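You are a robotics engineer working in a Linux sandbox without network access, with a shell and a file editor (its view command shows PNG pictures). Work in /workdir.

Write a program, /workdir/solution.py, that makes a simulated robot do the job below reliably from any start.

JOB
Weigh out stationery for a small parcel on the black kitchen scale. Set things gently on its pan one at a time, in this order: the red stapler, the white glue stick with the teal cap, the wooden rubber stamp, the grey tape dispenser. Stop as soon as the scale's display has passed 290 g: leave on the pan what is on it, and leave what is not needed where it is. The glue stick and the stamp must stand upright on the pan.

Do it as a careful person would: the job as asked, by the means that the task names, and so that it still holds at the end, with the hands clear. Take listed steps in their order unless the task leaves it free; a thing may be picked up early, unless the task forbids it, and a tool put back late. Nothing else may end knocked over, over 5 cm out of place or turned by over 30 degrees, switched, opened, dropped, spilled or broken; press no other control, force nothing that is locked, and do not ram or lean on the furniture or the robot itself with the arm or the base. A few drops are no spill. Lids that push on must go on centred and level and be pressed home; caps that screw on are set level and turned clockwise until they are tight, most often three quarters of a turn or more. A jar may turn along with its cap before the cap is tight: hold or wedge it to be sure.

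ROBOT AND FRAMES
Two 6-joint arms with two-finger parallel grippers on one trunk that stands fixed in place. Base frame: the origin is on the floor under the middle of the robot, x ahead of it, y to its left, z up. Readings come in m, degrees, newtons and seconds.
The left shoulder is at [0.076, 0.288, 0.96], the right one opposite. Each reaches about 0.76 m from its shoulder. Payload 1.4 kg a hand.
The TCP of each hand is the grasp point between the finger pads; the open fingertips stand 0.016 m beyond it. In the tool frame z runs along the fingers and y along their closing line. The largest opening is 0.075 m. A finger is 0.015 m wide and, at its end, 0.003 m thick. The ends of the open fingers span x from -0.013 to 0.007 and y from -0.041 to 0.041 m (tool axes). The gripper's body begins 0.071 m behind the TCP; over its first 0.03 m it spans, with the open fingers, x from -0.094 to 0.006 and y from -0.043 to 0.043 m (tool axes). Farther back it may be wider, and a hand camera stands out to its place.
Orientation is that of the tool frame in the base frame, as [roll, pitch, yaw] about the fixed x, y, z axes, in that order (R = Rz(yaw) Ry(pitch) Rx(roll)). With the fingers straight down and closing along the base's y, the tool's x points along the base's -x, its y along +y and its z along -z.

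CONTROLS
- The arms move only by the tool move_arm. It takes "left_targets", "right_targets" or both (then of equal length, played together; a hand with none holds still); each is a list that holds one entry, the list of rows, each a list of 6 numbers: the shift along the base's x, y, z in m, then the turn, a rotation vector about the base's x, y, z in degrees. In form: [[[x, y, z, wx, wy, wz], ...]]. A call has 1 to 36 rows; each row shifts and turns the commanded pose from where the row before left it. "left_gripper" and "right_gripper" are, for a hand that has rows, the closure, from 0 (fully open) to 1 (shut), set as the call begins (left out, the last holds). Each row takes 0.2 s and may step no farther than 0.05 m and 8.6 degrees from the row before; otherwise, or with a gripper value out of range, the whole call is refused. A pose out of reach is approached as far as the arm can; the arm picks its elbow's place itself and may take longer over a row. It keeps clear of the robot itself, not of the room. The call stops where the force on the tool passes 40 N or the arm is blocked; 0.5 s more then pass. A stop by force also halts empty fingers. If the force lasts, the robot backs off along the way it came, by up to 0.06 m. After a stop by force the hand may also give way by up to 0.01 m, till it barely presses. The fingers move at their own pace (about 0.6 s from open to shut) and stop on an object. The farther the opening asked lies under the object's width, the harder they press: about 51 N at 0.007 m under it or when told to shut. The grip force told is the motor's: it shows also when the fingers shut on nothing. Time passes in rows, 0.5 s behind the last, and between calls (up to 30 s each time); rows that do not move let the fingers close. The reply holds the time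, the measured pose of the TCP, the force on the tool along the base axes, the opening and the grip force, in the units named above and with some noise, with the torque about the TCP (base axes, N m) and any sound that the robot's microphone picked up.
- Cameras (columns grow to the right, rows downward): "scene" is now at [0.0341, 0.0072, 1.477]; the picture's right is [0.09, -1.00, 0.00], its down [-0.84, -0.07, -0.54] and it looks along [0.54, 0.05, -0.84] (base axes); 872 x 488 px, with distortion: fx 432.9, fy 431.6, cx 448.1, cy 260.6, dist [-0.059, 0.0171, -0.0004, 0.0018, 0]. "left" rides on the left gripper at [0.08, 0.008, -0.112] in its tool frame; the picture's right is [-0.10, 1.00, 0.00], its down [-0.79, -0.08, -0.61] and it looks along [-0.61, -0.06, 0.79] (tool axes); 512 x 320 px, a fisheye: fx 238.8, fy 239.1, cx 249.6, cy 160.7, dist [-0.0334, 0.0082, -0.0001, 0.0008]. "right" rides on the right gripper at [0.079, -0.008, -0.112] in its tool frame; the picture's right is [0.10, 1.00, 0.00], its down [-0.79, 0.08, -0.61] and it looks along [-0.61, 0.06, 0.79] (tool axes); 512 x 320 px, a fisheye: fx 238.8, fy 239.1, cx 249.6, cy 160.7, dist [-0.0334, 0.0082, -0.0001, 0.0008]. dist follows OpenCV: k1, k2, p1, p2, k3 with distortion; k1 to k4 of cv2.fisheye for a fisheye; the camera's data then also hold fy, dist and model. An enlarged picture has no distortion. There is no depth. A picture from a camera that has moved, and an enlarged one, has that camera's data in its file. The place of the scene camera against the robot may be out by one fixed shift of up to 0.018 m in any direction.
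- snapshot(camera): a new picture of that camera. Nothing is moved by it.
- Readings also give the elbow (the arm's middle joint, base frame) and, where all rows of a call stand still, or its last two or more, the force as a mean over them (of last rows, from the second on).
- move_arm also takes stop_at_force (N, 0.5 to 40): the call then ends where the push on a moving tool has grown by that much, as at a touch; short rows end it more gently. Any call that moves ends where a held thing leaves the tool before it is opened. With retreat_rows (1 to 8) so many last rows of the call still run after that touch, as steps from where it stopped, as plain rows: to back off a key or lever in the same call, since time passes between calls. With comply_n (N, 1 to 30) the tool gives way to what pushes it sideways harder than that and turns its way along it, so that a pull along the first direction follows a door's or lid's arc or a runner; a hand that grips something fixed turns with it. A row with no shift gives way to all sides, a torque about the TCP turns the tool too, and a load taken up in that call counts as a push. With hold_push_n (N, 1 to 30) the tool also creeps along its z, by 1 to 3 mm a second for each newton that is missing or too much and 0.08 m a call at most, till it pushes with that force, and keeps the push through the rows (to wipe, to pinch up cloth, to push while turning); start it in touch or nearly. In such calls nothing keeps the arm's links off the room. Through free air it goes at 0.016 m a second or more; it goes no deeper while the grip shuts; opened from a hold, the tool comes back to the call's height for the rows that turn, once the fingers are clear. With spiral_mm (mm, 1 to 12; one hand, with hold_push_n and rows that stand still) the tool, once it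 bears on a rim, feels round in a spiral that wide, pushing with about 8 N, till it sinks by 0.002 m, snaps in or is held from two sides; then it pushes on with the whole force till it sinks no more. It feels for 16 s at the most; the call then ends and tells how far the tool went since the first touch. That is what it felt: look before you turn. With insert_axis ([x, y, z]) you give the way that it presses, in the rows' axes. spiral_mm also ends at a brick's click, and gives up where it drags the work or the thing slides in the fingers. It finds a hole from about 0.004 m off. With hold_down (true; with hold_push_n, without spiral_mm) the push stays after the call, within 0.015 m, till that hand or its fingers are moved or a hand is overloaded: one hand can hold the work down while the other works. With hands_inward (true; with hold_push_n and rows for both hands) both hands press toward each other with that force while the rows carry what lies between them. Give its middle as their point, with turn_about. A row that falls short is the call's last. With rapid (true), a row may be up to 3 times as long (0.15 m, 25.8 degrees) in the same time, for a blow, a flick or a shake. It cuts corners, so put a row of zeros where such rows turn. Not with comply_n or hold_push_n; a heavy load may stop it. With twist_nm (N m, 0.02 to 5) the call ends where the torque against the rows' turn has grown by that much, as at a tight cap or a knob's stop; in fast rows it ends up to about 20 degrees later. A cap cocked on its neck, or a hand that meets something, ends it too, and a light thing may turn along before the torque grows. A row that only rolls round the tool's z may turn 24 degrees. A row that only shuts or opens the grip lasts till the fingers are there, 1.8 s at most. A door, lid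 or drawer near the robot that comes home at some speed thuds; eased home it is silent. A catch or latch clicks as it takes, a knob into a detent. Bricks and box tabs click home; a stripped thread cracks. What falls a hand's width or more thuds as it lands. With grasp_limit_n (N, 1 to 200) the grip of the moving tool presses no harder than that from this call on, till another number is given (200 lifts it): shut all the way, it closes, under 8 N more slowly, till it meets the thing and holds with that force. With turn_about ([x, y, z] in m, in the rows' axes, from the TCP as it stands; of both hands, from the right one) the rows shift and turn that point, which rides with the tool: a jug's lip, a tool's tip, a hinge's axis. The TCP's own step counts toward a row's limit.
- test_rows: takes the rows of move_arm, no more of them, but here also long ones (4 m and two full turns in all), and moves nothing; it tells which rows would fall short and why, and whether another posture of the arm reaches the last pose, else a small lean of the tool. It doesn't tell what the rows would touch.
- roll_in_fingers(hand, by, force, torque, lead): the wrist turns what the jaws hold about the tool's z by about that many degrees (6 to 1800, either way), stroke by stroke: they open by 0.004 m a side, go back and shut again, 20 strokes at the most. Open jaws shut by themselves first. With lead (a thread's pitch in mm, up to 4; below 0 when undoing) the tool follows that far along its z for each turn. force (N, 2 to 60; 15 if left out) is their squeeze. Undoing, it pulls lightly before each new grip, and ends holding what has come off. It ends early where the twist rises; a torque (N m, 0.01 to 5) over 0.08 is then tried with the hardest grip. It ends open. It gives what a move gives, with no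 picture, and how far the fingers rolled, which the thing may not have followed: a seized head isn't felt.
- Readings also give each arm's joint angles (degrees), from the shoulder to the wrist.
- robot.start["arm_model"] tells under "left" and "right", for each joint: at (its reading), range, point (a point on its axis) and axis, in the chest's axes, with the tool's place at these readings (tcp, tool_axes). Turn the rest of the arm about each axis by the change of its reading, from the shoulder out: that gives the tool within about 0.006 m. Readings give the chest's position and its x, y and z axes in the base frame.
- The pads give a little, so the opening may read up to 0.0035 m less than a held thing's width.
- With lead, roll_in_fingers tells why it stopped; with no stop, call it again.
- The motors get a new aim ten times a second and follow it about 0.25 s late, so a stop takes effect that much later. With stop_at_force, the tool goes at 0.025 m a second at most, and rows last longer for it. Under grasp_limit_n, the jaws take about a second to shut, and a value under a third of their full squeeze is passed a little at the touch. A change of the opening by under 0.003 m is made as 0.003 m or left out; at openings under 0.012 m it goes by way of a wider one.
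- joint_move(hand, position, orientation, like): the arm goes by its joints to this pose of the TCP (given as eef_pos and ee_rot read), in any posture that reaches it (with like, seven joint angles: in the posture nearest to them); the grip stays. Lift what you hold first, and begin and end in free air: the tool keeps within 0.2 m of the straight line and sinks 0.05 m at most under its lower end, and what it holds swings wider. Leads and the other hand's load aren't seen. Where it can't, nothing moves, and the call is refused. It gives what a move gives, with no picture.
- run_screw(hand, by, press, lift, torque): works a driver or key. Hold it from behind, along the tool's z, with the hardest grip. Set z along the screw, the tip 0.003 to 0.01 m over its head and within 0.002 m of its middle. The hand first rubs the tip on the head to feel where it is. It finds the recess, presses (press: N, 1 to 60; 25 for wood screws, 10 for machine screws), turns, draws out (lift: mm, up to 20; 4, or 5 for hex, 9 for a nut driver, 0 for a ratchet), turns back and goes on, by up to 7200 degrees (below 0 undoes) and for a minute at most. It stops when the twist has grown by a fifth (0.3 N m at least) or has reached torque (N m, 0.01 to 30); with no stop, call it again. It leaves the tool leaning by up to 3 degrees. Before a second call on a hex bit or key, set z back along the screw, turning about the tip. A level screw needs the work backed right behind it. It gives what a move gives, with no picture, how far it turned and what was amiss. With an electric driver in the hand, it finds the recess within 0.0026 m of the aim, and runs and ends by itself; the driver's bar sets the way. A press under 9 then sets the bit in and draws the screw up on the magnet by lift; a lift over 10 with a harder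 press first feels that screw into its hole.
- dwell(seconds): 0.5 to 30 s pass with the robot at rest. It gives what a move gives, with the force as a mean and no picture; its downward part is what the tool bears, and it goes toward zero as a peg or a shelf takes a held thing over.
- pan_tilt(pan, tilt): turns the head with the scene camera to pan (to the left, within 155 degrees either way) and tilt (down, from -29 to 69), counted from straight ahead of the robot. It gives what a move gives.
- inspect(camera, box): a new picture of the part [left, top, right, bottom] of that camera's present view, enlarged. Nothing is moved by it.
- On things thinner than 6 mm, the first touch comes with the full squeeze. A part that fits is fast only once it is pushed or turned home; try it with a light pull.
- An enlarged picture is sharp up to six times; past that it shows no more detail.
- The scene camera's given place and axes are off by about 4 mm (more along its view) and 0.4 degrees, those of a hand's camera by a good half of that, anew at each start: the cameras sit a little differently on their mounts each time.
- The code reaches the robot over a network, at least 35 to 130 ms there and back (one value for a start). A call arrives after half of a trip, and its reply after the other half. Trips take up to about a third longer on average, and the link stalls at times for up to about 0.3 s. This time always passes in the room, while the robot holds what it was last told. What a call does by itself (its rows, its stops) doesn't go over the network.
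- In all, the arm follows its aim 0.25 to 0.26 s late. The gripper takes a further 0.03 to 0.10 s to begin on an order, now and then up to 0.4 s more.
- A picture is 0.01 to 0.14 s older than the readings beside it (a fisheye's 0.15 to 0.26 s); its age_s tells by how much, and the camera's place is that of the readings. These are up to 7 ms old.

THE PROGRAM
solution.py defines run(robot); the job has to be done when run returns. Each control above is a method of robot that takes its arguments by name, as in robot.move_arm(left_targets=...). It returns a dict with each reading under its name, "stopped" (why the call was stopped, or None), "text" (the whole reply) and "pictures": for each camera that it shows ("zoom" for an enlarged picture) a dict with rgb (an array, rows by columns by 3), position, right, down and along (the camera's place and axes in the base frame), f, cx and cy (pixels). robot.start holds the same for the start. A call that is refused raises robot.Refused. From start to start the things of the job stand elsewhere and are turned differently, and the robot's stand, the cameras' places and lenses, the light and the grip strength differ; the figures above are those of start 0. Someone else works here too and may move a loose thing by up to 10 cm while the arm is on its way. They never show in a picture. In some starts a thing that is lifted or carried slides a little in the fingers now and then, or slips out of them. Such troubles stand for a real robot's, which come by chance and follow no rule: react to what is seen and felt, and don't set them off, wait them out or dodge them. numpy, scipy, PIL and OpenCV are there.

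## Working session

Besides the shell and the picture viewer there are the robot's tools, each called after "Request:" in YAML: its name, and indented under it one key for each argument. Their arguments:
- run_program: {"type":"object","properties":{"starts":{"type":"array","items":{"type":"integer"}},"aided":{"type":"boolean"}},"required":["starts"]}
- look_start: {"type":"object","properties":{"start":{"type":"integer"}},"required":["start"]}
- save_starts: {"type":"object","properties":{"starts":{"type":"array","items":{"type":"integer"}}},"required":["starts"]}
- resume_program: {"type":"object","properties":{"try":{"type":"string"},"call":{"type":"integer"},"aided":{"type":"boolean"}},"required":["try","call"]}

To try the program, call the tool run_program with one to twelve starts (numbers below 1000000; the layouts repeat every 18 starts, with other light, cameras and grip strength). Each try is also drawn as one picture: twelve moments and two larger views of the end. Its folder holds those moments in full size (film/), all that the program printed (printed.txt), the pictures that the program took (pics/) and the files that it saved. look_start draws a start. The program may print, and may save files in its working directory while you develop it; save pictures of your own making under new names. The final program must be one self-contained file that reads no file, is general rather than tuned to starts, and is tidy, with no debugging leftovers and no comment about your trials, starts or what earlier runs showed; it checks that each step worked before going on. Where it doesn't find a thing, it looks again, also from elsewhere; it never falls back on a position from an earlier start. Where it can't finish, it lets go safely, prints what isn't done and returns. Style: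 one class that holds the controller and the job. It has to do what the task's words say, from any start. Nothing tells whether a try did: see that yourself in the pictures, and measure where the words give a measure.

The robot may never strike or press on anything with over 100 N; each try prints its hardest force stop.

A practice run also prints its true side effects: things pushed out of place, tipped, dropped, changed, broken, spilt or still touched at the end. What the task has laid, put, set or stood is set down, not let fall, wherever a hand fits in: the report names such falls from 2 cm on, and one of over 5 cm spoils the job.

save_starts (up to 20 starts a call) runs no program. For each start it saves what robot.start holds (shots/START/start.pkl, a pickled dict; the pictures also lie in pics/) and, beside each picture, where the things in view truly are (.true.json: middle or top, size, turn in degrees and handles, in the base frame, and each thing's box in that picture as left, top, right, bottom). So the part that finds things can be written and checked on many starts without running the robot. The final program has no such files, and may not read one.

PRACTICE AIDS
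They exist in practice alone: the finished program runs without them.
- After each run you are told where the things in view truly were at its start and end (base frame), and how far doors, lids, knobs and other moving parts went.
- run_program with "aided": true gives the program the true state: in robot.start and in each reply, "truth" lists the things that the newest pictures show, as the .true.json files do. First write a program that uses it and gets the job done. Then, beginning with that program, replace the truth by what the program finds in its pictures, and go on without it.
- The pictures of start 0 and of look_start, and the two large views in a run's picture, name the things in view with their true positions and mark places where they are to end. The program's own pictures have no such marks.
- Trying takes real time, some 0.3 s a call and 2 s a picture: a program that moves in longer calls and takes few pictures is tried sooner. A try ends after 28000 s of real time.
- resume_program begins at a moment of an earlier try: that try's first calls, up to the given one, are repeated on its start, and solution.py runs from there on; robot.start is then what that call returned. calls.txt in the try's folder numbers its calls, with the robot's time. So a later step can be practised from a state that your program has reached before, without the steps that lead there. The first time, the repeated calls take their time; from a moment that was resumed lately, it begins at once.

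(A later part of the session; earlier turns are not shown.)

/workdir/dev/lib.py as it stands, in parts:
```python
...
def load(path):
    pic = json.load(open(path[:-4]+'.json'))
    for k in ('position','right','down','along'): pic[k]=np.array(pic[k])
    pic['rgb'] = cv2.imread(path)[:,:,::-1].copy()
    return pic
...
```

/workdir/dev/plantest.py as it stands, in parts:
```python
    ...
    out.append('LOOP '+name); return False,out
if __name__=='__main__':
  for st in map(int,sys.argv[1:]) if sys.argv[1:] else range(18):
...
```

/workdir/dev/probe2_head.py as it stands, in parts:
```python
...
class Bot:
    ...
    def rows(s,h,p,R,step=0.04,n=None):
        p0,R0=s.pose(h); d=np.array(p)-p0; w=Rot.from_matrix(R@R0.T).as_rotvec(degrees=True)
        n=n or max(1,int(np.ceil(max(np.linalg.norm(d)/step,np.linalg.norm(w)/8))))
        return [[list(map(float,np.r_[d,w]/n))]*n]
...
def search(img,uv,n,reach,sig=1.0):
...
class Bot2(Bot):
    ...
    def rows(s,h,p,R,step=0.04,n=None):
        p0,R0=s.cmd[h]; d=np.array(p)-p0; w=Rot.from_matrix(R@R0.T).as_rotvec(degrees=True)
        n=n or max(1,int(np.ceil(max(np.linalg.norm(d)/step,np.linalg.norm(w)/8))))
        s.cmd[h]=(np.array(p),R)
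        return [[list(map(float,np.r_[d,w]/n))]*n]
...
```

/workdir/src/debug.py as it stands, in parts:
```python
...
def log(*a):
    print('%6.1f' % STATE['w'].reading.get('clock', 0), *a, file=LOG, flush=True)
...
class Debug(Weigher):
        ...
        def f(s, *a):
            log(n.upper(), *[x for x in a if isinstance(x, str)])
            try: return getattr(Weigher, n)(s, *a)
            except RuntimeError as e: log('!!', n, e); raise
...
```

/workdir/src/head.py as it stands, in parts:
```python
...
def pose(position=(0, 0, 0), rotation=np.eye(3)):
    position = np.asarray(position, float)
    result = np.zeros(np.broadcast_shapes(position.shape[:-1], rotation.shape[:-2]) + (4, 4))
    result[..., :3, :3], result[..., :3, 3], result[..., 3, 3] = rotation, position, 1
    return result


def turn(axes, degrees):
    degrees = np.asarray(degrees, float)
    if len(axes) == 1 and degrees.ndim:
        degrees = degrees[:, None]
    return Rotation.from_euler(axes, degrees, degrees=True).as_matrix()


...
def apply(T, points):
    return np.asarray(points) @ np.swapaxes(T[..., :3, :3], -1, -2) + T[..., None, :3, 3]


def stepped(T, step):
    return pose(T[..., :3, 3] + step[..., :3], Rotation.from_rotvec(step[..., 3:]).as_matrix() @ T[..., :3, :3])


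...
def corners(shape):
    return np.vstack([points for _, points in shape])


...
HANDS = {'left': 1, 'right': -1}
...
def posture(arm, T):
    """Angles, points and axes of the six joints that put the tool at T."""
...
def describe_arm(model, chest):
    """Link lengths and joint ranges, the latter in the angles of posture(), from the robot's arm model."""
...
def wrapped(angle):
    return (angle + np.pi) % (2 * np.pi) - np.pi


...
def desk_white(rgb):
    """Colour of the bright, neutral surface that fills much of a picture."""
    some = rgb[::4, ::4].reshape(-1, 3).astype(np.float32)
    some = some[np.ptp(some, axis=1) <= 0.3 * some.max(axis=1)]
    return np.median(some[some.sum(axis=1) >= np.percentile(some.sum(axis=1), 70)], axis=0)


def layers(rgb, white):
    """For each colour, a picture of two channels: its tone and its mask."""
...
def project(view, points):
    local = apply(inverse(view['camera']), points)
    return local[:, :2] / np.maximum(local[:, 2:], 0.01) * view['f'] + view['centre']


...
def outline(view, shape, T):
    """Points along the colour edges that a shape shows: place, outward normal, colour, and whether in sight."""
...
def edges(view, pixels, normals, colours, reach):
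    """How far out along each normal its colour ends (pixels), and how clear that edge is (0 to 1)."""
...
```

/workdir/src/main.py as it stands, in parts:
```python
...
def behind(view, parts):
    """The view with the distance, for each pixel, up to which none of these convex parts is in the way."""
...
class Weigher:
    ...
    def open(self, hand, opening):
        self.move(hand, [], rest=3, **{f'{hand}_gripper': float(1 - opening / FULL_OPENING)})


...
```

Request:
run_program:
  starts: [0,1,3,8,13,16]
  aided: true

```text
start 0: the program ran to its end; ended at 180 s after 184 calls; force stops 0; side effects: none; picture: runs/010_start0/film.png
truly, at the start (base frame, m): stapler middle [0.566, -0.288, 0.756], turned 133.0 degrees; kitchen scale pan top [0.615, -0.05, 0.758], turned -90.0 degrees; glue stick middle [0.38, 0.021, 0.788], turned -139.0 degrees; rubber stamp middle [0.517, 0.152, 0.779], turned 133.0 degrees; tape dispenser middle [0.602, -0.423, 0.776], turned -161.0 degrees; kitchen scale tare button middle [0.511, -0.105, 0.759], slid to -0.0 (shut 0.0, open 0.002); brown paper bag middle [0.43, -0.725, 0.885]; kitchen scale middle [0.597, -0.05, 0.749], turned -90.0 degrees; stapler arm middle [0.565, -0.287, 0.781], turned to -0.0 degrees (shut 0.0, open 9.0)
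truly, at the end (base frame, m): stapler middle [0.618, -0.099, 0.774], turned -179.0 degrees; kitchen scale pan top [0.615, -0.05, 0.758], turned -90.0 degrees; glue stick middle [0.637, -0.029, 0.806], turned -87.0 degrees; rubber stamp middle [0.585, 0.0, 0.797], turned 170.0 degrees; tape dispenser middle [0.602, -0.423, 0.776], turned -161.0 degrees; brown paper bag middle [0.43, -0.725, 0.885]
truly, parts that move: kitchen scale tare button slides from 0 (shut) to 2 (open) mm: -0 at the start, -0 to -0 on the way, -0 at the end; stapler arm turns from 0 (shut) to 9 (open) degrees: -0 at the start, -0 to 0.9 on the way, -0 at the end; button of the front black pen slides from 0 (shut) to 6 (open) mm: -0 at the start, -0 to -0 on the way, -0 at the end; button of the side black pen slides from 0 (shut) to 6 (open) mm: -0 at the start, -0 to -0 on the way, -0 at the end
The display reads 0 g.
The display reads 230 g.
The display reads 270 g.
The display reads 315 g.

start 1: the program ran to its end; ended at 177 s after 186 calls; force stops 0; side effects: none; picture: runs/010_start1/film.png
truly, at the start (base frame, m): stapler middle [0.494, -0.314, 0.756], turned 156.0 degrees; kitchen scale pan top [0.578, -0.142, 0.758], turned -90.0 degrees; glue stick middle [0.414, -0.073, 0.788], turned 101.0 degrees; rubber stamp middle [0.376, 0.014, 0.779], turned -141.0 degrees; tape dispenser middle [0.427, -0.428, 0.776], turned 165.0 degrees; brown paper bag middle [0.43, -0.725, 0.885]; kitchen scale tare button middle [0.474, -0.197, 0.759], slid to -0.0 (shut 0.0, open 0.002); kitchen scale middle [0.56, -0.142, 0.749], turned -90.0 degrees; stapler arm middle [0.493, -0.314, 0.781], turned to -0.0 degrees (shut 0.0, open 9.0)
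truly, at the end (base frame, m): stapler middle [0.581, -0.181, 0.774], turned -180.0 degrees; kitchen scale pan top [0.578, -0.142, 0.758], turned -90.0 degrees; glue stick middle [0.618, -0.113, 0.806], turned 134.0 degrees; rubber stamp middle [0.549, -0.102, 0.797], turned -160.0 degrees; tape dispenser middle [0.427, -0.428, 0.776], turned 165.0 degrees; kitchen scale tare button middle [0.474, -0.197, 0.759], slid to -0.0 (shut 0.0, open 0.002); brown paper bag middle [0.43, -0.725, 0.885]
truly, parts that move: kitchen scale tare button slides from 0 (shut) to 2 (open) mm: -0 at the start, -0 to -0 on the way, -0 at the end; stapler arm turns from 0 (shut) to 9 (open) degrees: -0 at the start, -0 to 0.1 on the way, -0 at the end; button of the front black pen slides from 0 (shut) to 6 (open) mm: -0 at the start, -0 to -0 on the way, -0 at the end; button of the side black pen slides from 0 (shut) to 6 (open) mm: -0 at the start, -0 to -0 on the way, -0 at the end
The display reads 0 g.
The display reads 230 g.
The display reads 270 g.
The display reads 315 g.

start 3: the program ran to its end; ended at 178 s after 206 calls; force stops 0; side effects: none; picture: runs/010_start3/film.png
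truly, at the start (base frame, m): stapler middle [0.55, -0.232, 0.756], turned -136.0 degrees; kitchen scale pan top [0.528, -0.064, 0.758], turned -90.0 degrees; glue stick middle [0.421, 0.152, 0.788], turned 113.0 degrees; rubber stamp middle [0.371, 0.286, 0.779], turned -117.0 degrees; tape dispenser middle [0.474, -0.378, 0.776], turned -170.0 degrees; brown paper bag middle [0.38, -0.675, 0.885]; kitchen scale middle [0.51, -0.064, 0.749], turned -90.0 degrees; kitchen scale tare button middle [0.424, -0.119, 0.759], slid to -0.0 (shut 0.0, open 0.002); stapler arm middle [0.549, -0.233, 0.781], turned to -0.0 degrees (shut 0.0, open 9.0)
truly, at the end (base frame, m): stapler middle [0.531, -0.105, 0.774], turned 180.0 degrees; kitchen scale pan top [0.528, -0.064, 0.758], turned -90.0 degrees; glue stick middle [0.57, -0.033, 0.806], turned 110.0 degrees; rubber stamp middle [0.507, -0.025, 0.797], turned -90.0 degrees; tape dispenser middle [0.474, -0.378, 0.776], turned -170.0 degrees; brown paper bag middle [0.38, -0.675, 0.885]; kitchen scale tare button middle [0.424, -0.119, 0.759], slid to -0.0 (shut 0.0, open 0.002)
truly, parts that move: kitchen scale tare button slides from 0 (shut) to 2 (open) mm: -0 at the start, -0 to -0 on the way, -0 at the end; stapler arm turns from 0 (shut) to 9 (open) degrees: -0 at the start, -0 to 0.2 on the way, -0 at the end; button of the rear black pen slides from 0 (shut) to 6 (open) mm: -0 at the start, -0 to -0 on the way, -0 at the end; button of the side black pen slides from 0 (shut) to 6 (open) mm: -0 at the start, -0 to -0 on the way, -0 at the end; button of the front black pen slides from 0 (shut) to 6 (open) mm: -0 at the start, -0 to -0 on the way, -0 at the end
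The display reads 0 g.
The display reads 230 g.
The display reads 270 g.
The display reads 315 g.

start 8: the program ran to its end; ended at 180 s after 179 calls; force stops 0; side effects: none; picture: runs/010_start8/film.png
truly, at the start (base frame, m): stapler middle [0.469, -0.209, 0.756], turned -24.0 degrees; kitchen scale pan top [0.432, -0.05, 0.758], turned -90.0 degrees; glue stick middle [0.285, 0.08, 0.788], turned 72.0 degrees; rubber stamp middle [0.27, 0.294, 0.779], turned -7.0 degrees; tape dispenser middle [0.431, -0.423, 0.776], turned -79.0 degrees; brown paper bag middle [0.33, -0.725, 0.885]; kitchen scale tare button middle [0.328, -0.105, 0.759], slid to -0.0 (shut 0.0, open 0.002); kitchen scale middle [0.414, -0.05, 0.749], turned -90.0 degrees; stapler arm middle [0.47, -0.21, 0.781], turned to -0.0 degrees (shut 0.0, open 9.0)
truly, at the end (base frame, m): stapler middle [0.426, -0.088, 0.774], turned 0.0 degrees; kitchen scale pan top [0.432, -0.05, 0.758], turned -90.0 degrees; glue stick middle [0.476, -0.019, 0.806], turned 67.0 degrees; rubber stamp middle [0.401, -0.01, 0.797], turned 0.0 degrees; tape dispenser middle [0.431, -0.423, 0.776], turned -79.0 degrees; kitchen scale tare button middle [0.328, -0.105, 0.759], slid to -0.0 (shut 0.0, open 0.002); brown paper bag middle [0.33, -0.725, 0.885]; stapler arm middle [0.427, -0.088, 0.799], turned to -0.0 degrees (shut 0.0, open 9.0)
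truly, parts that move: kitchen scale tare button slides from 0 (shut) to 2 (open) mm: -0 at the start, -0 to -0 on the way, -0 at the end; stapler arm turns from 0 (shut) to 9 (open) degrees: -0 at the start, -0 to -0 on the way, -0 at the end; button of the front black pen slides from 0 (shut) to 6 (open) mm: -0 at the start, -0 to -0 on the way, -0 at the end; button of the side black pen slides from 0 (shut) to 6 (open) mm: -0 at the start, -0 to -0 on the way, -0 at the end
The display reads 0 g.
The display reads 230 g.
The display reads 270 g.
The display reads 315 g.

start 13: the program ran to its end; ended at 165 s after 193 calls; force stops 0; side effects: none; picture: runs/010_start13/film.png
truly, at the start (base frame, m): stapler middle [0.517, -0.226, 0.756], turned -12.0 degrees; kitchen scale pan top [0.548, -0.05, 0.758], turned -90.0 degrees; glue stick middle [0.426, 0.076, 0.788], turned 72.0 degrees; rubber stamp middle [0.412, 0.227, 0.779], turned -52.0 degrees; tape dispenser middle [0.516, -0.417, 0.776], turned 58.0 degrees; brown paper bag middle [0.43, -0.725, 0.885]; kitchen scale tare button middle [0.444, -0.105, 0.759], slid to -0.0 (shut 0.0, open 0.002); kitchen scale middle [0.53, -0.05, 0.749], turned -90.0 degrees; stapler arm middle [0.518, -0.226, 0.781], turned to -0.0 degrees (shut 0.0, open 9.0)
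truly, at the end (base frame, m): stapler middle [0.545, -0.09, 0.774], turned 0.0 degrees; kitchen scale pan top [0.548, -0.05, 0.758], turned -90.0 degrees; glue stick middle [0.588, -0.02, 0.806], turned 68.0 degrees; rubber stamp middle [0.522, -0.013, 0.797], turned 0.0 degrees; tape dispenser middle [0.516, -0.417, 0.776], turned 58.0 degrees; brown paper bag middle [0.43, -0.725, 0.885]; kitchen scale tare button middle [0.444, -0.105, 0.759], slid to -0.0 (shut 0.0, open 0.002)
truly, parts that move: kitchen scale tare button slides from 0 (shut) to 2 (open) mm: -0 at the start, -0 to -0 on the way, -0 at the end; stapler arm turns from 0 (shut) to 9 (open) degrees: -0 at the start, -0 to -0 on the way, -0 at the end; button of the front black pen slides from 0 (shut) to 6 (open) mm: -0 at the start, -0 to -0 on the way, -0 at the end
The display reads 0 g.
The display reads 230 g.
The display reads 270 g.
The display reads 315 g.

start 16: the program ran to its end; ended at 186 s after 194 calls; force stops 0; side effects: none; picture: runs/010_start16/film.png
truly, at the start (base frame, m): stapler middle [0.569, -0.251, 0.756], turned 169.0 degrees; kitchen scale pan top [0.635, -0.05, 0.758], turned -90.0 degrees; glue stick middle [0.405, 0.097, 0.788], turned 71.0 degrees; rubber stamp middle [0.394, 0.277, 0.779], turned -179.0 degrees; tape dispenser middle [0.589, -0.44, 0.776], turned 5.0 degrees; brown paper bag middle [0.43, -0.725, 0.885]; kitchen scale tare button middle [0.531, -0.105, 0.759], slid to -0.0 (shut 0.0, open 0.002); kitchen scale middle [0.617, -0.05, 0.749], turned -90.0 degrees; stapler arm middle [0.568, -0.251, 0.781], turned to -0.0 degrees (shut 0.0, open 9.0)
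truly, at the end (base frame, m): stapler middle [0.637, -0.098, 0.774], turned -180.0 degrees; kitchen scale pan top [0.635, -0.05, 0.758], turned -90.0 degrees; glue stick middle [0.664, -0.02, 0.806], turned 66.0 degrees; rubber stamp middle [0.605, -0.009, 0.797], turned -140.0 degrees; tape dispenser middle [0.589, -0.44, 0.776], turned 5.0 degrees; brown paper bag middle [0.43, -0.725, 0.885]
truly, parts that move: kitchen scale tare button slides from 0 (shut) to 2 (open) mm: -0 at the start, -0 to -0 on the way, -0 at the end; stapler arm turns from 0 (shut) to 9 (open) degrees: -0 at the start, -0 to 0.1 on the way, -0 at the end; button of the front black pen slides from 0 (shut) to 6 (open) mm: -0 at the start, -0 to -0 on the way, -0 at the end; button of the blue pen slides from 0 (shut) to 6 (open) mm: -0 at the start, -0 to -0 on the way, -0 at the end; button of the side black pen slides from 0 (shut) to 6 (open) mm: -0 at the start, -0 to -0 on the way, -0 at the end
The display reads 0 g.
The display reads 230 g.
The display reads 270 g.
The display reads 315 g.
```

```bash
cd /workdir; cat > dev/scan.py <<'E'
import sys,re,glob
for d in sorted(sum((glob.glob(f'runs/{a}*') for a in sys.argv[1:]),[])):
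    L=open(d+'/log.txt').read().split('\n'); print('==',d,[l.split('MOUNTS')[1][:70] for l in L if 'MOUNTS' in l][-1:], L[-2])
    for l in L:
        m=re.search(r'fit #\d+ (\w+) (.*) m([\d.]+) v([\d.]+) s\d+ \[(.*) \| (.*)\]',l); show=False
        if m:
            sh=[abs(float(x)) for x in m[5].split()]; ro=[abs(float(x)) for x in m[6].split()]; mt=float(m[3]); v=float(m[4])
            if m[2]=='fingers': show=mt<0.2
            elif m[2]=='scale' and m[1]!='scene': show=v>0.3 and mt<0.65
            elif m[2]=='tape dispenser' and m[1]=='scene': show=mt>0.4 and max(sh)>5
            else: show=v>0.4 and (mt<0.5 or max(sh)>5.5 or max(ro)>3.5)
        elif 'recognise' in l:
            mt=float(re.search(r' m([\d.]+)',l)[1]); show=0.35<mt<0.65 and 'dispenser' not in l
        elif any(k in l for k in('!!','STOPPED','test_rows','Traceback','None')) or ('LOST' in l and 'dispenser' not in l): show=True
        if show: print(l[:170])
    print('   plans',[re.sub(r'\(.*\) heading','',l.split('PLAN ')[1]) for l in L if 'PLAN' in l])
E
python3 dev/scan.py 010
cat > dev/lag2.py <<'E'
import pickle,glob,sys
exec(open('src/head.py').read())
np.set_printoptions(precision=2,suppress=True,linewidth=200)
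for d in sorted(sum((glob.glob(f'runs/{a}*') for a in sys.argv[1:]),[])):
    M,start=pickle.load(open(d+'/moves.pkl','rb'))
    for h in HANDS:
        arm=describe_arm(start['arm_model'][h],start['chest position']); rd=lambda r:pose(r[h+'_eef_pos'],turn('xyz',r[h+'_ee_rot']))
        C=rd(start); q=posture(arm,C)[0]; play=np.zeros(6); rows=[]; meas=q
        for a,r,held in M:
            if h+'_targets' not in a: continue
            qs=[]
            for row in a[h+'_targets'][0]:
                C=stepped(C,np.r_[row[:3],np.radians(row[3:])]); qs.append(posture(arm,C)[0])
            if r['stopped']: break
            new=posture(arm,rd(r))[0]
            rows.append((np.degrees(wrapped(np.array(qs)-q)),np.degrees(wrapped(qs[-1]-new)),held=='stapler')); q=qs[-1]
        out=[]
        for j in range(6):
            best=None
            for b in np.arange(0.02,1.3,0.02):
                p=0; P=[]
                for qs,lag,ld in rows:
                    for dq in np.diff(np.r_[0,qs[:,j]]): p=np.clip(p+dq,-b,b)
                    P.append(p)
                y=np.array([l[j] for _,l,_ in rows])-P; X=np.c_[np.ones(len(y)),[ld for *_,ld in rows]]
                c=np.linalg.lstsq(X,y,rcond=None)[0]; e=(y-X@c).std()
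                if best is None or e<best[0]: best=(e,b,*c)
            out.append(best)
        out=np.array(out); print(d[5:],h[0],len(rows),'band',out[:,1],'res',out[:,0],'bias',out[:,2],'load',out[1:4,3])
E
python3 dev/lag2.py 010
```

```text
== runs/010_start0 [' [array([ 2.2,  1.2, -1.4]), array([ 3.2, -0.6, -3.4])] [array([-0.2, ']  177.8 END cpu 17
 112.8     fit #113 right glue stick m0.33 v0.58 s26 [-1.3 -0.3 -0.2 | 0.0 4.3 0.0]
 112.8     fit #113 right glue stick m0.42 v0.60 s42 [3.9 0.2 -9.5 | -0.6 -0.6 0.2]
 112.8     fit #113 right glue stick m0.56 v0.69 s54 [0.6 0.2 0.0 | -0.1 11.4 -0.0]
 112.8     fit #113 right glue stick m0.55 v0.71 s55 [-0.3 0.3 2.0 | 0.0 -11.1 0.0]
 112.8     fit #113 right glue stick m0.53 v0.71 s54 [-0.8 0.3 3.0 | 0.0 -23.2 0.0]
 112.8     fit #113 right glue stick m0.52 v0.71 s52 [-1.7 0.4 4.9 | 0.0 -36.7 0.1]
 166.4     fit #167 scene glue stick m0.47 v0.43 s13 [1.2 0.3 0.2 | -0.2 0.1 0.2]
   plans ['stapler right  -47 tilt 35 0.1s', 'glue stick right  -30 tilt 45 1.0s', 'rubber stamp left  -60 tilt 40 0.5s']
== runs/010_start1 [' [array([-0.4, -1.7,  1.3]), array([ 1.7, -0.3,  1.5])] [array([ 0.9, ']  174.1 END cpu 16
 145.1     fit #153 right rubber stamp m0.77 v1.00 s124 [-2.5 2.2 1.5 | 1.2 -0.2 3.6]
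 153.3     fit #160 scene stapler m0.49 v0.76 s22 [0.3 0.5 0.1 | 0.0 -0.0 0.2]
 153.3     fit #161 right scale m0.56 v0.61 s69 [-0.5 2.0 1.5 | 0.6 -0.1 -0.1]
   plans ['stapler right  -23 tilt 30 0.1s', 'glue stick right  -15 tilt 40 0.6s', 'rubber stamp right  0 tilt 30 0.4s']
== runs/010_start13 [' [array([-0.2, -4.2,  2.4]), array([ 4.2, -0. , -3.6])] [array([ 0.8, ']  163.0 END cpu 17
   plans ['stapler right  -13 tilt 25 0.1s', 'glue stick right  15 tilt 40 0.5s', 'rubber stamp left  -90 tilt 30 0.3s']
== runs/010_start16 [' [array([-0.5, -0. , -1.1]), array([-2.2, -1.1,  1.2])] [array([-0.1, ']  183.1 END cpu 18
  29.4     fit #27 scene rubber stamp m0.49 v1.00 s24 [1.6 1.9 -1.0 | 0.4 -0.0 3.9]
 116.0     fit #126 left glue stick m0.33 v0.60 s28 [-3.2 -1.2 -5.7 | 2.1 9.2 -1.1]
 116.0     fit #126 left glue stick m0.56 v0.70 s59 [-0.9 -0.1 -1.3 | -0.0 24.2 0.1]
 116.0     fit #126 left glue stick m0.58 v0.70 s62 [-1.0 -0.1 -1.1 | -0.0 11.5 0.1]
 116.0     fit #126 left glue stick m0.47 v0.69 s60 [-1.3 -0.1 -0.5 | -0.1 -10.4 0.2]
 116.0     fit #126 left glue stick m0.00 v0.72 s49 [-2.4 -0.2 4.2 | -0.2 -16.7 0.4]
 116.0     fit #126 left glue stick m0.10 v0.79 s39 [-0.2 -0.1 12.1 | 0.1 -9.5 1.7]
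 116.0     fit #126 left scale m0.34 v0.54 s45 [-0.3 0.8 -0.2 | -0.3 -0.9 0.0]
 159.0     fit #169 left scale m0.62 v0.32 s16 [2.8 4.4 -8.1 | -0.1 0.3 -0.1]
   plans ['stapler right  -11 tilt 40 0.1s', 'glue stick left  -15 tilt 60 1.1s', 'rubber stamp left  -75 tilt 45 0.6s']
== runs/010_start3 [' [array([-2.1,  2.9,  3.4]), array([-1.9,  0.1,  6.3])] [array([ 0.8, ']  175.3 END cpu 24
  50.9     fit #49 right stapler m0.78 v1.00 s118 [0.9 1.9 -6.0 | 0.5 -0.7 0.3]
  90.5     fit #98 scene rubber stamp m0.47 v1.00 s23 [0.7 1.5 -0.7 | 0.1 0.1 0.0]
 103.7     fit #111 scene stapler m0.34 v0.55 s12 [-2.9 -0.6 -0.3 | -0.0 0.0 -0.8]
 103.7    recognise #114 stapler at [ 720. -570.  765.] m0.36 v1.00 s54 (0.695 -0.622 0.740 yaw 83 lean 0.1)
 103.7   find stapler LOST
 109.1    recognise #120 stapler at [ 720. -605.  765.] m0.37 v1.00 s56 (0.694 -0.623 0.740 yaw 83 lean 0.0)
 109.1   find stapler LOST
 137.8     fit #161 scene glue stick m0.42 v1.00 s25 [0.9 0.2 -0.2 | -0.1 -0.1 0.2]
 139.2     fit #163 left rubber stamp m0.70 v1.00 s82 [-2.8 0.2 -2.5 | 0.3 -0.9 6.6]
 144.3     fit #169 left rubber stamp m0.77 v1.00 s135 [-2.6 1.9 0.4 | 0.3 1.1 -6.0]
 156.2     fit #180 scene glue stick m0.45 v1.00 s28 [1.1 0.2 0.2 | -0.2 0.5 -0.1]
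 175.3    recognise #201 rubber stamp at [ 395. -615.  772.] m0.62 v0.29 s23 (0.385 -0.578 0.779 yaw 88 lean 112.1)
   plans ['stapler right  44 tilt 20 0.0s', 'glue stick right  45 tilt 35 0.4s', 'rubber stamp left  -60 tilt 30 0.3s']
== runs/010_start8 [' [array([-3. ,  1.5, -0.3]), array([ 2.6, -0.5, -2.9])] [array([ 1. , ']  177.4 END cpu 16
  28.5     fit #27 scene rubber stamp m0.58 v1.00 s31 [1.9 3.1 -1.4 | 0.9 -0.3 5.4]
  48.8     fit #41 scene rubber stamp m0.58 v1.00 s31 [1.7 2.8 -1.3 | 0.9 -0.1 4.8]
  52.5     fit #44 scene rubber stamp m0.58 v1.00 s31 [1.8 2.8 -1.2 | 0.9 -0.3 4.6]
  67.3     fit #58 scene rubber stamp m0.61 v1.00 s33 [1.9 2.9 -1.3 | 0.8 -0.4 5.8]
  71.5     fit #61 scene rubber stamp m0.62 v1.00 s34 [1.9 3.0 -1.4 | 1.1 -0.2 4.8]
  74.3     fit #65 scene rubber stamp m0.60 v1.00 s32 [2.0 3.0 -1.3 | 1.0 -0.3 5.7]
  87.3     fit #81 scene rubber stamp m0.62 v1.00 s33 [1.9 3.0 -1.4 | 1.0 -0.1 5.2]
  93.9     fit #91 scene rubber stamp m0.64 v1.00 s35 [2.4 3.3 -1.3 | 0.9 -0.3 5.7]
 109.5     fit #105 scene rubber stamp m0.62 v1.00 s33 [2.2 3.0 -1.4 | 1.1 -0.2 4.6]
 109.5     fit #106 right glue stick m0.57 v0.53 s15 [2.9 0.1 -3.4 | 0.0 7.8 -0.0]
 109.5     fit #106 right glue stick m0.45 v0.61 s22 [-1.6 0.6 1.7 | -0.8 -1.8 0.2]
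 109.5     fit #106 right glue stick m0.64 v0.66 s35 [-4.6 0.7 7.2 | 0.0 3.2 -0.1]
 109.5     fit #106 right glue stick m0.61 v0.65 s35 [-2.7 0.6 3.4 | 0.1 -10.1 -0.0]
 109.5     fit #106 right glue stick m0.43 v0.72 s20 [0.7 0.0 1.9 | -0.0 -11.3 0.0]
 113.3     fit #108 scene rubber stamp m0.56 v1.00 s30 [1.9 2.8 -1.3 | 0.9 -0.2 4.9]
 113.3     fit #109 right glue stick m0.58 v0.61 s21 [6.9 0.0 -3.8 | 0.0 9.4 0.1]
 113.3     fit #109 right glue stick m0.54 v0.64 s25 [0.4 0.2 5.7 | -0.3 10.8 0.1]
 113.3     fit #109 right glue stick m0.61 v0.64 s28 [-0.3 0.3 7.1 | -0.3 -1.8 0.1]
 113.3     fit #109 right glue stick m0.64 v0.71 s27 [-0.9 0.2 8.3 | -0.4 -3.2 0.3]
 113.3     fit #109 right glue stick m0.61 v0.70 s26 [-1.0 0.2 8.3 | -0.7 -15.7 0.5]
 113.3     fit #109 right glue stick m0.35 v0.76 s19 [6.7 1.0 1.4 | -0.2 -5.7 0.4]
 117.2     fit #111 scene rubber stamp m0.60 v1.00 s32 [1.9 3.0 -1.4 | 0.9 -0.2 5.0]
 117.2     fit #112 right glue stick m0.51 v0.64 s31 [1.9 0.0 -2.9 | 0.6 24.4 -0.1]
 117.2     fit #112 right glue stick m0.52 v0.65 s30 [-1.7 0.4 4.0 | 0.9 10.8 -0.1]
 117.2     fit #112 right glue stick m0.49 v0.64 s30 [-0.6 0.1 1.8 | 0.7 -2.5 -0.1]
 117.2     fit #112 right glue stick m0.56 v0.68 s66 [-0.8 0.1 1.4 | -0.2 -11.3 0.1]
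 117.2     fit #112 right glue stick m0.44 v0.73 s40 [1.8 0.5 1.1 | -0.4 -1.3 0.5]
 117.2     fit #112 right glue stick m0.39 v0.74 s38 [0.9 0.6 3.0 | -0.3 -14.2 0.3]
 123.8     fit #123 right glue stick m0.54 v0.62 s41 [2.6 -0.1 -3.9 | -1.4 24.5 0.3]
 123.8     fit #123 right glue stick m0.54 v0.63 s41 [2.5 -0.1 -3.9 | -1.4 9.6 0.2]
 123.8     fit #123 right glue stick m0.58 v0.66 s73 [-0.6 -0.1 1.2 | -0.1 12.3 0.2]
 123.8     fit #123 right glue stick m0.56 v0.69 s75 [-1.6 0.0 3.3 | -0.1 -11.0 -0.0]
 123.8     fit #123 right glue stick m0.48 v0.58 s44 [0.9 -1.4 3.1 | 1.2 -14.9 -1.4]
 131.0     fit #127 scene rubber stamp m0.61 v1.00 s33 [2.0 3.0 -1.4 | 1.0 -0.3 5.2]
 138.1     fit #140 left rubber stamp m0.95 v1.00 s79 [-9.0 6.2 1.9 | 0.6 1.1 -0.7]
 160.3     fit #159 left scale m0.61 v0.75 s82 [-1.4 -0.7 -2.5 | -0.1 0.7 -0.1]
   plans ['stapler right  -24 tilt 20 0.1s', 'glue stick right  60 tilt 25 0.3s', 'rubber stamp left  -30 tilt 10 0.3s']
010_start0 l 29 band [0.12 0.7  0.44 0.32 0.24 0.46] res [0.08 0.28 0.31 0.29 0.13 0.18] bias [ 0.06 -0.18 -0.22  0.12 -0.06  0.12] load [0. 0. 0.]
010_start0 r 52 band [0.1  0.72 0.48 0.28 0.26 0.18] res [0.12 0.26 0.44 0.46 0.17 0.18] bias [ 0.12  0.21 -0.45  0.08 -0.1   0.09] load [-0.72 -0.37 -0.49]
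010_start1 l 8 band [0.02 0.92 0.52 0.4  0.22 0.26] res [0.08 0.29 0.44 0.4  0.3  0.07] bias [ 0.07 -0.06 -0.55  0.48 -0.13  0.11] load [0. 0. 0.]
010_start1 r 71 band [0.04 0.68 0.36 0.28 0.28 0.26] res [0.14 0.32 0.59 0.48 0.15 0.2 ] bias [ 0.15  0.13 -0.68  0.31 -0.26  0.38] load [-0.73 -0.03 -0.97]
010_start13 l 29 band [0.28 0.5  0.32 0.3  0.28 0.42] res [0.24 0.37 0.62 0.58 0.17 0.22] bias [ 0.25 -0.37  0.39 -0.13 -0.2   0.17] load [0. 0. 0.]
010_start13 r 50 band [0.16 0.66 0.42 0.46 0.32 0.16] res [0.1  0.25 0.35 0.4  0.16 0.13] bias [-0.08 -0.25  0.47 -0.43  0.11 -0.27] load [-0.82 -0.17 -0.72]
010_start16 l 48 band [0.14 0.62 0.58 0.5  0.44 0.34] res [0.19 0.33 0.48 0.46 0.28 0.21] bias [-0.13 -0.16  0.02 -0.23 -0.03 -0.05] load [0. 0. 0.]
010_start16 r 33 band [0.12 0.62 0.48 0.5  0.24 0.38] res [0.14 0.26 0.32 0.46 0.19 0.14] bias [-0.12  0.13 -0.39  0.07  0.03 -0.13] load [-0.91 -0.16 -1.2 ]
010_start3 l 30 band [0.08 0.58 0.36 0.32 0.16 0.22] res [0.21 0.36 0.53 0.4  0.21 0.23] bias [-0.21  0.26 -0.75  0.17  0.14 -0.1 ] load [0. 0. 0.]
010_start3 r 52 band [0.18 0.64 0.5  0.54 0.32 0.32] res [0.14 0.33 0.44 0.44 0.15 0.16] bias [-0.1   0.13 -0.6   0.26  0.1   0.11] load [-0.8  -0.19 -0.01]
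010_start8 l 29 band [0.2  0.24 0.4  0.28 0.08 0.34] res [0.29 0.25 0.43 0.44 0.22 0.36] bias [ 0.27 -0.    0.07 -0.07 -0.11  0.34] load [0. 0. 0.]
010_start8 r 51 band [0.18 0.64 0.28 0.32 0.24 0.28] res [0.27 0.34 0.45 0.35 0.16 0.31] bias [-0.17 -0.19  0.66 -0.57  0.11 -0.09] load [-0.51 -0.59 -0.27]
```

```bash
cd /workdir; cat > dev/show.py <<'E'
import pickle,sys,glob
exec(open('/workdir/src/head.py').read())
np.set_printoptions(precision=1,suppress=True,linewidth=200)
_C={}
def load(run):
    if run not in _C: _C[run]=pickle.load(open(f'/workdir/runs/{run}/views.pkl','rb'))
    return _C[run]
def view_of(run,rec):
    v=dict(load(run)[0][rec['id']]); v['rgb']=cv2.imdecode(v['rgb'],1); v['layers']=layers(v['rgb'],desk_white(v['rgb']))
    v['camera']=rec['camera']; v['free']=cv2.imdecode(rec['free'],-1).astype('f')/1000; return v
def overlay(view,shape,T,size=320,margin=30,label='',flip=False,raw=False):
    P,n,c,ok=outline(view,shape,T); uv=project(view,P); d,cl=edges(view,uv,n,c,3)
    a=project(view,apply(T,corners(shape))); lo,hi=a.min(0)-margin,a.max(0)+margin; mid=(lo+hi)/2; k=size/(hi-lo).max()
    if flip: k=-k
    M=np.array([[k,0,size/2-k*mid[0]],[0,k,size/2-k*mid[1]]]); im=cv2.warpAffine(view['rgb'][:,:,::-1].copy(),M,(size,size),flags=cv2.INTER_CUBIC)
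    for p,o,dd,w in zip(uv@M[:,:2].T+M[:,2],ok,d,cl):
        col=(255,0,0) if not o else (0,255,0) if (w>0.4 and abs(dd)<1.2) else (0,255,255) if w>0.4 else (255,0,255)
        if not raw: cv2.circle(im,(int(p[0]*8),int(p[1]*8)),8,col,-1,cv2.LINE_AA,shift=3)
    cv2.putText(im,label,(2,12),0,0.42,(0,0,0),3); cv2.putText(im,label,(2,12),0,0.42,(255,255,255),1)
    return im
def sheet(ims,cols,out='/workdir/dev/a.jpg'):
    ims=list(ims)
    while len(ims)%cols: ims.append(ims[0]*0)
    cv2.imwrite(out,np.vstack([np.hstack(ims[i:i+cols]) for i in range(0,len(ims),cols)]),[cv2.IMWRITE_JPEG_QUALITY,88])
if __name__=='__main__':
    ims=[]
    for a in sys.argv[1:]:
        run,what,ids=a.split(':')
        for i in map(int,ids.split(',')):
            rec=[r for r in load(run)[1] if r['id']==i and what in r['what']][0]; v=view_of(run,rec)
            ims.append(overlay(v,rec['shape'],rec['pose'],size=400,label='%s #%d %.2f'%(run,i,rec['match']),flip=v['name']!='scene'))
    sheet(ims,4)
E
python3 dev/show.py 010_start8:glue:106,109,112,123 010_start0:glue:113 010_start16:glue:126 010_start3:stamp:163,169; grep -A3 'carry.*' runs/010_start8/log.txt | grep carry | cut -c1-150; grep carry runs/010_start0/log.txt | cut -c1-150
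```

```text
  67.3   carry (0.478 -0.221 0.771 yaw -24 lean 0.1) vs truth [ 5.7 -2.3] yaw 0 tilt 2 -> scale (0.018 -0.040 0.018 yaw -0 lean 0.0) 13 top 36
  71.5   carry (0.440 -0.104 0.798 yaw -0 lean 0.9) vs truth [ 3.3 -0.4] yaw 1 tilt 2 -> scale (0.018 -0.040 0.018 yaw -0 lean 0.0) 3 top 36
  74.3   carry (0.437 -0.100 0.783 yaw 0 lean 0.3) vs truth [ 2.8 -0.1] yaw 0 tilt 2 -> scale (0.018 -0.040 0.018 yaw -0 lean 0.0) 3 top 36
 109.5   carry (0.293 0.073 0.771 yaw 113 lean 1.2) vs truth [ 0.6 -0.4] yaw 41 tilt 1 -> scale (0.058 0.030 0.018 yaw 110 lean 0.0) 20 top 36
 113.3   carry (0.380 0.027 0.796 yaw 112 lean 1.9) vs truth [-0.6 -1.4] yaw 42 tilt 1 -> scale (0.058 0.030 0.018 yaw 110 lean 0.0) 12 top 36
 117.2   carry (0.476 -0.027 0.791 yaw 110 lean 0.3) vs truth [-0.4 -0.6] yaw 42 tilt 1 -> scale (0.058 0.030 0.018 yaw 110 lean 0.0) 3 top 36
 151.7   carry (0.272 0.287 0.774 yaw -6 lean 1.0) vs truth [-2.2  3.3] yaw 1 tilt 0 -> scale (-0.012 0.040 0.018 yaw -0 lean 0.0) 30 top 36
 156.9   carry (0.320 0.192 0.775 yaw -4 lean 1.0) vs truth [ 0.2 -0.7] yaw 0 tilt 1 -> scale (-0.012 0.040 0.018 yaw -0 lean 0.0) 22 top 36
 160.3   carry (0.358 0.100 0.772 yaw -3 lean 0.5) vs truth [-0.4 -1.2] yaw 0 tilt 1 -> scale (-0.012 0.040 0.018 yaw -0 lean 0.0) 13 top 36
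 164.5   carry (0.410 -0.020 0.796 yaw -0 lean 0.4) vs truth [0.6 0.6] yaw -0 tilt 0 -> scale (-0.012 0.040 0.018 yaw -0 lean 0.0) 3 top 36
  65.7   carry (0.567 -0.280 0.759 yaw 133 lean 1.0) vs truth [-4.2  2.2] yaw -0 tilt 1 -> scale (0.018 -0.050 0.018 yaw 180 lean 0.0) 19 top 36
  70.7   carry (0.599 -0.189 0.794 yaw 156 lean 2.0) vs truth [-4.4  1.3] yaw -0 tilt 1 -> scale (0.018 -0.050 0.018 yaw 180 lean 0.0) 11 top 36
  76.2   carry (0.623 -0.098 0.782 yaw 180 lean 0.6) vs truth [-3.6 -0.2] yaw -0 tilt 2 -> scale (0.018 -0.050 0.018 yaw 180 lean 0.0) 3 top 36
 112.8   carry (0.387 0.026 0.762 yaw -1 lean 1.0) vs truth [0.  0.8] yaw 137 tilt 1 -> scale (0.038 0.020 0.018 yaw 50 lean 0.0) 24 top 36
 116.6   carry (0.483 0.009 0.784 yaw 19 lean 0.3) vs truth [-0.2  0.8] yaw 137 tilt 1 -> scale (0.038 0.020 0.018 yaw 50 lean 0.0) 16 top 36
 119.9   carry (0.580 -0.005 0.793 yaw 38 lean 1.9) vs truth [-0.6 -0.1] yaw 138 tilt 1 -> scale (0.038 0.020 0.018 yaw 50 lean 0.0) 8 top 36
 122.7   carry (0.642 -0.024 0.782 yaw 50 lean 0.5) vs truth [ 0.2 -0.6] yaw 138 tilt 1 -> scale (0.038 0.020 0.018 yaw 50 lean 0.0) 3 top 36
 158.4   carry (0.522 0.156 0.761 yaw 133 lean 1.5) vs truth [ 0.4 -0.2] yaw -0 tilt 0 -> scale (-0.012 0.050 0.018 yaw 170 lean 0.0) 16 top 36
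 163.6   carry (0.570 0.068 0.793 yaw 155 lean 1.7) vs truth [-0.5  0. ] yaw -0 tilt 2 -> scale (-0.012 0.050 0.018 yaw 170 lean 0.0) 8 top 36
 166.4   carry (0.591 0.006 0.782 yaw 170 lean 0.1) vs truth [0.3 0.5] yaw -0 tilt 1 -> scale (-0.012 0.050 0.018 yaw 170 lean 0.0) 3 top 36
```

View /workdir/dev/a.jpg

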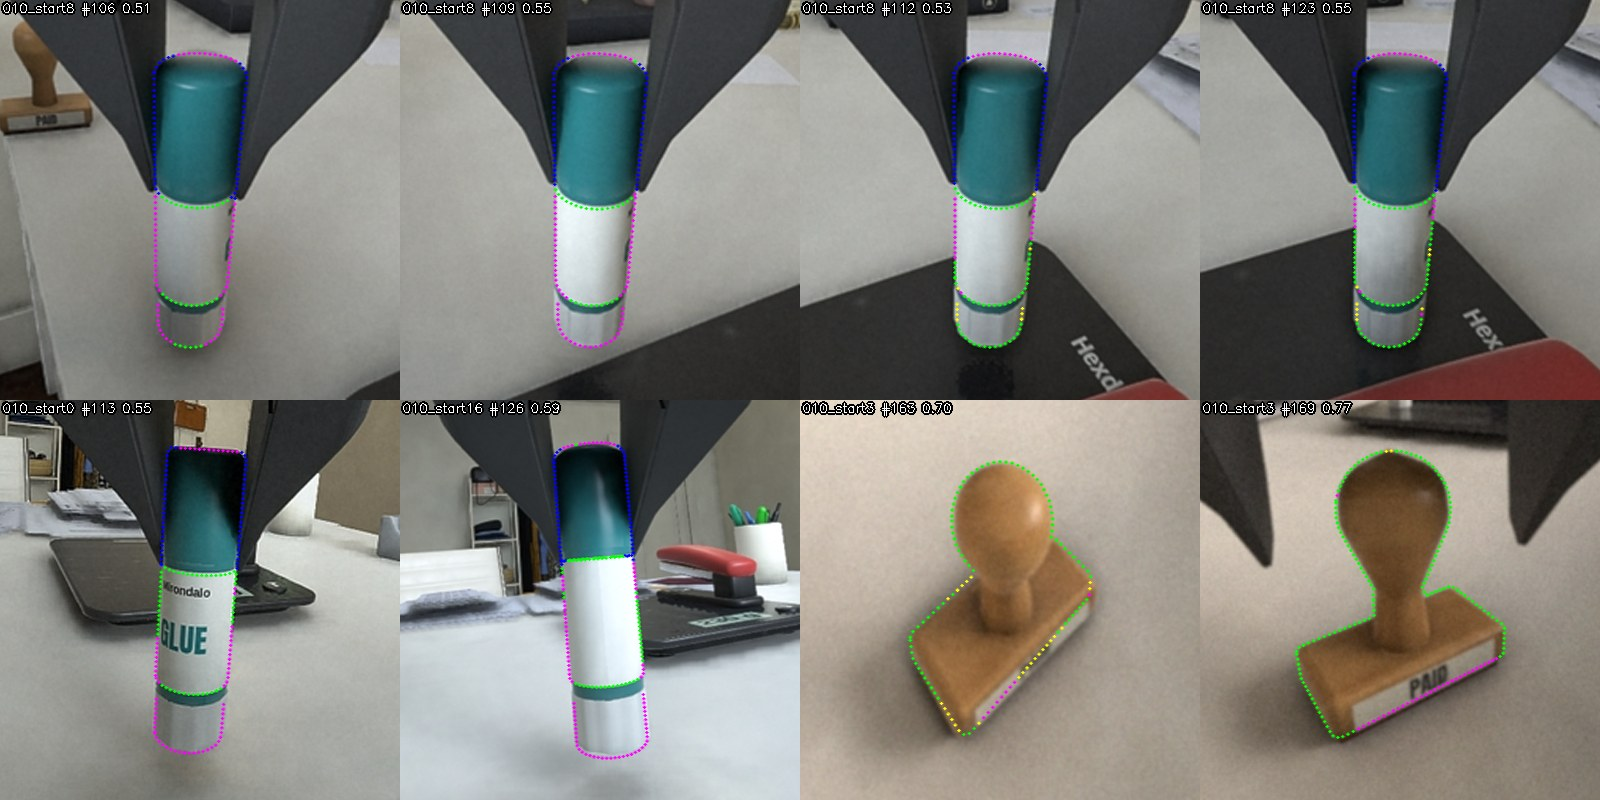

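```bash
cd /workdir; cat > dev/occ.py <<'E'
from show import *
ims=[]
for a in sys.argv[1:]:
    run,ids=a.split(':')
    for i in map(int,ids.split(',')):
        v=dict(load(run)[0][i]); v['rgb']=cv2.imdecode(v['rgb'],1); f=behind(v,v['robot'])['free']<8
        im=v['rgb'][:,:,::-1].copy(); c,_=cv2.findContours(f.astype('u1'),cv2.RETR_LIST,cv2.CHAIN_APPROX_NONE); cv2.drawContours(im,c,-1,(0,0,255),2)
        k=600/max(im.shape[:2]); im=cv2.resize(im,None,fx=k,fy=k,interpolation=cv2.INTER_AREA); o=np.zeros((400,600,3),'u1'); im=im[:400]; o[:im.shape[0],:im.shape[1]]=im; ims.append(o)
sheet(ims,3)
E
python3 dev/occ.py 009_start2:5,62,98,116 010_start3:111,161
```

```text
(no output)
```

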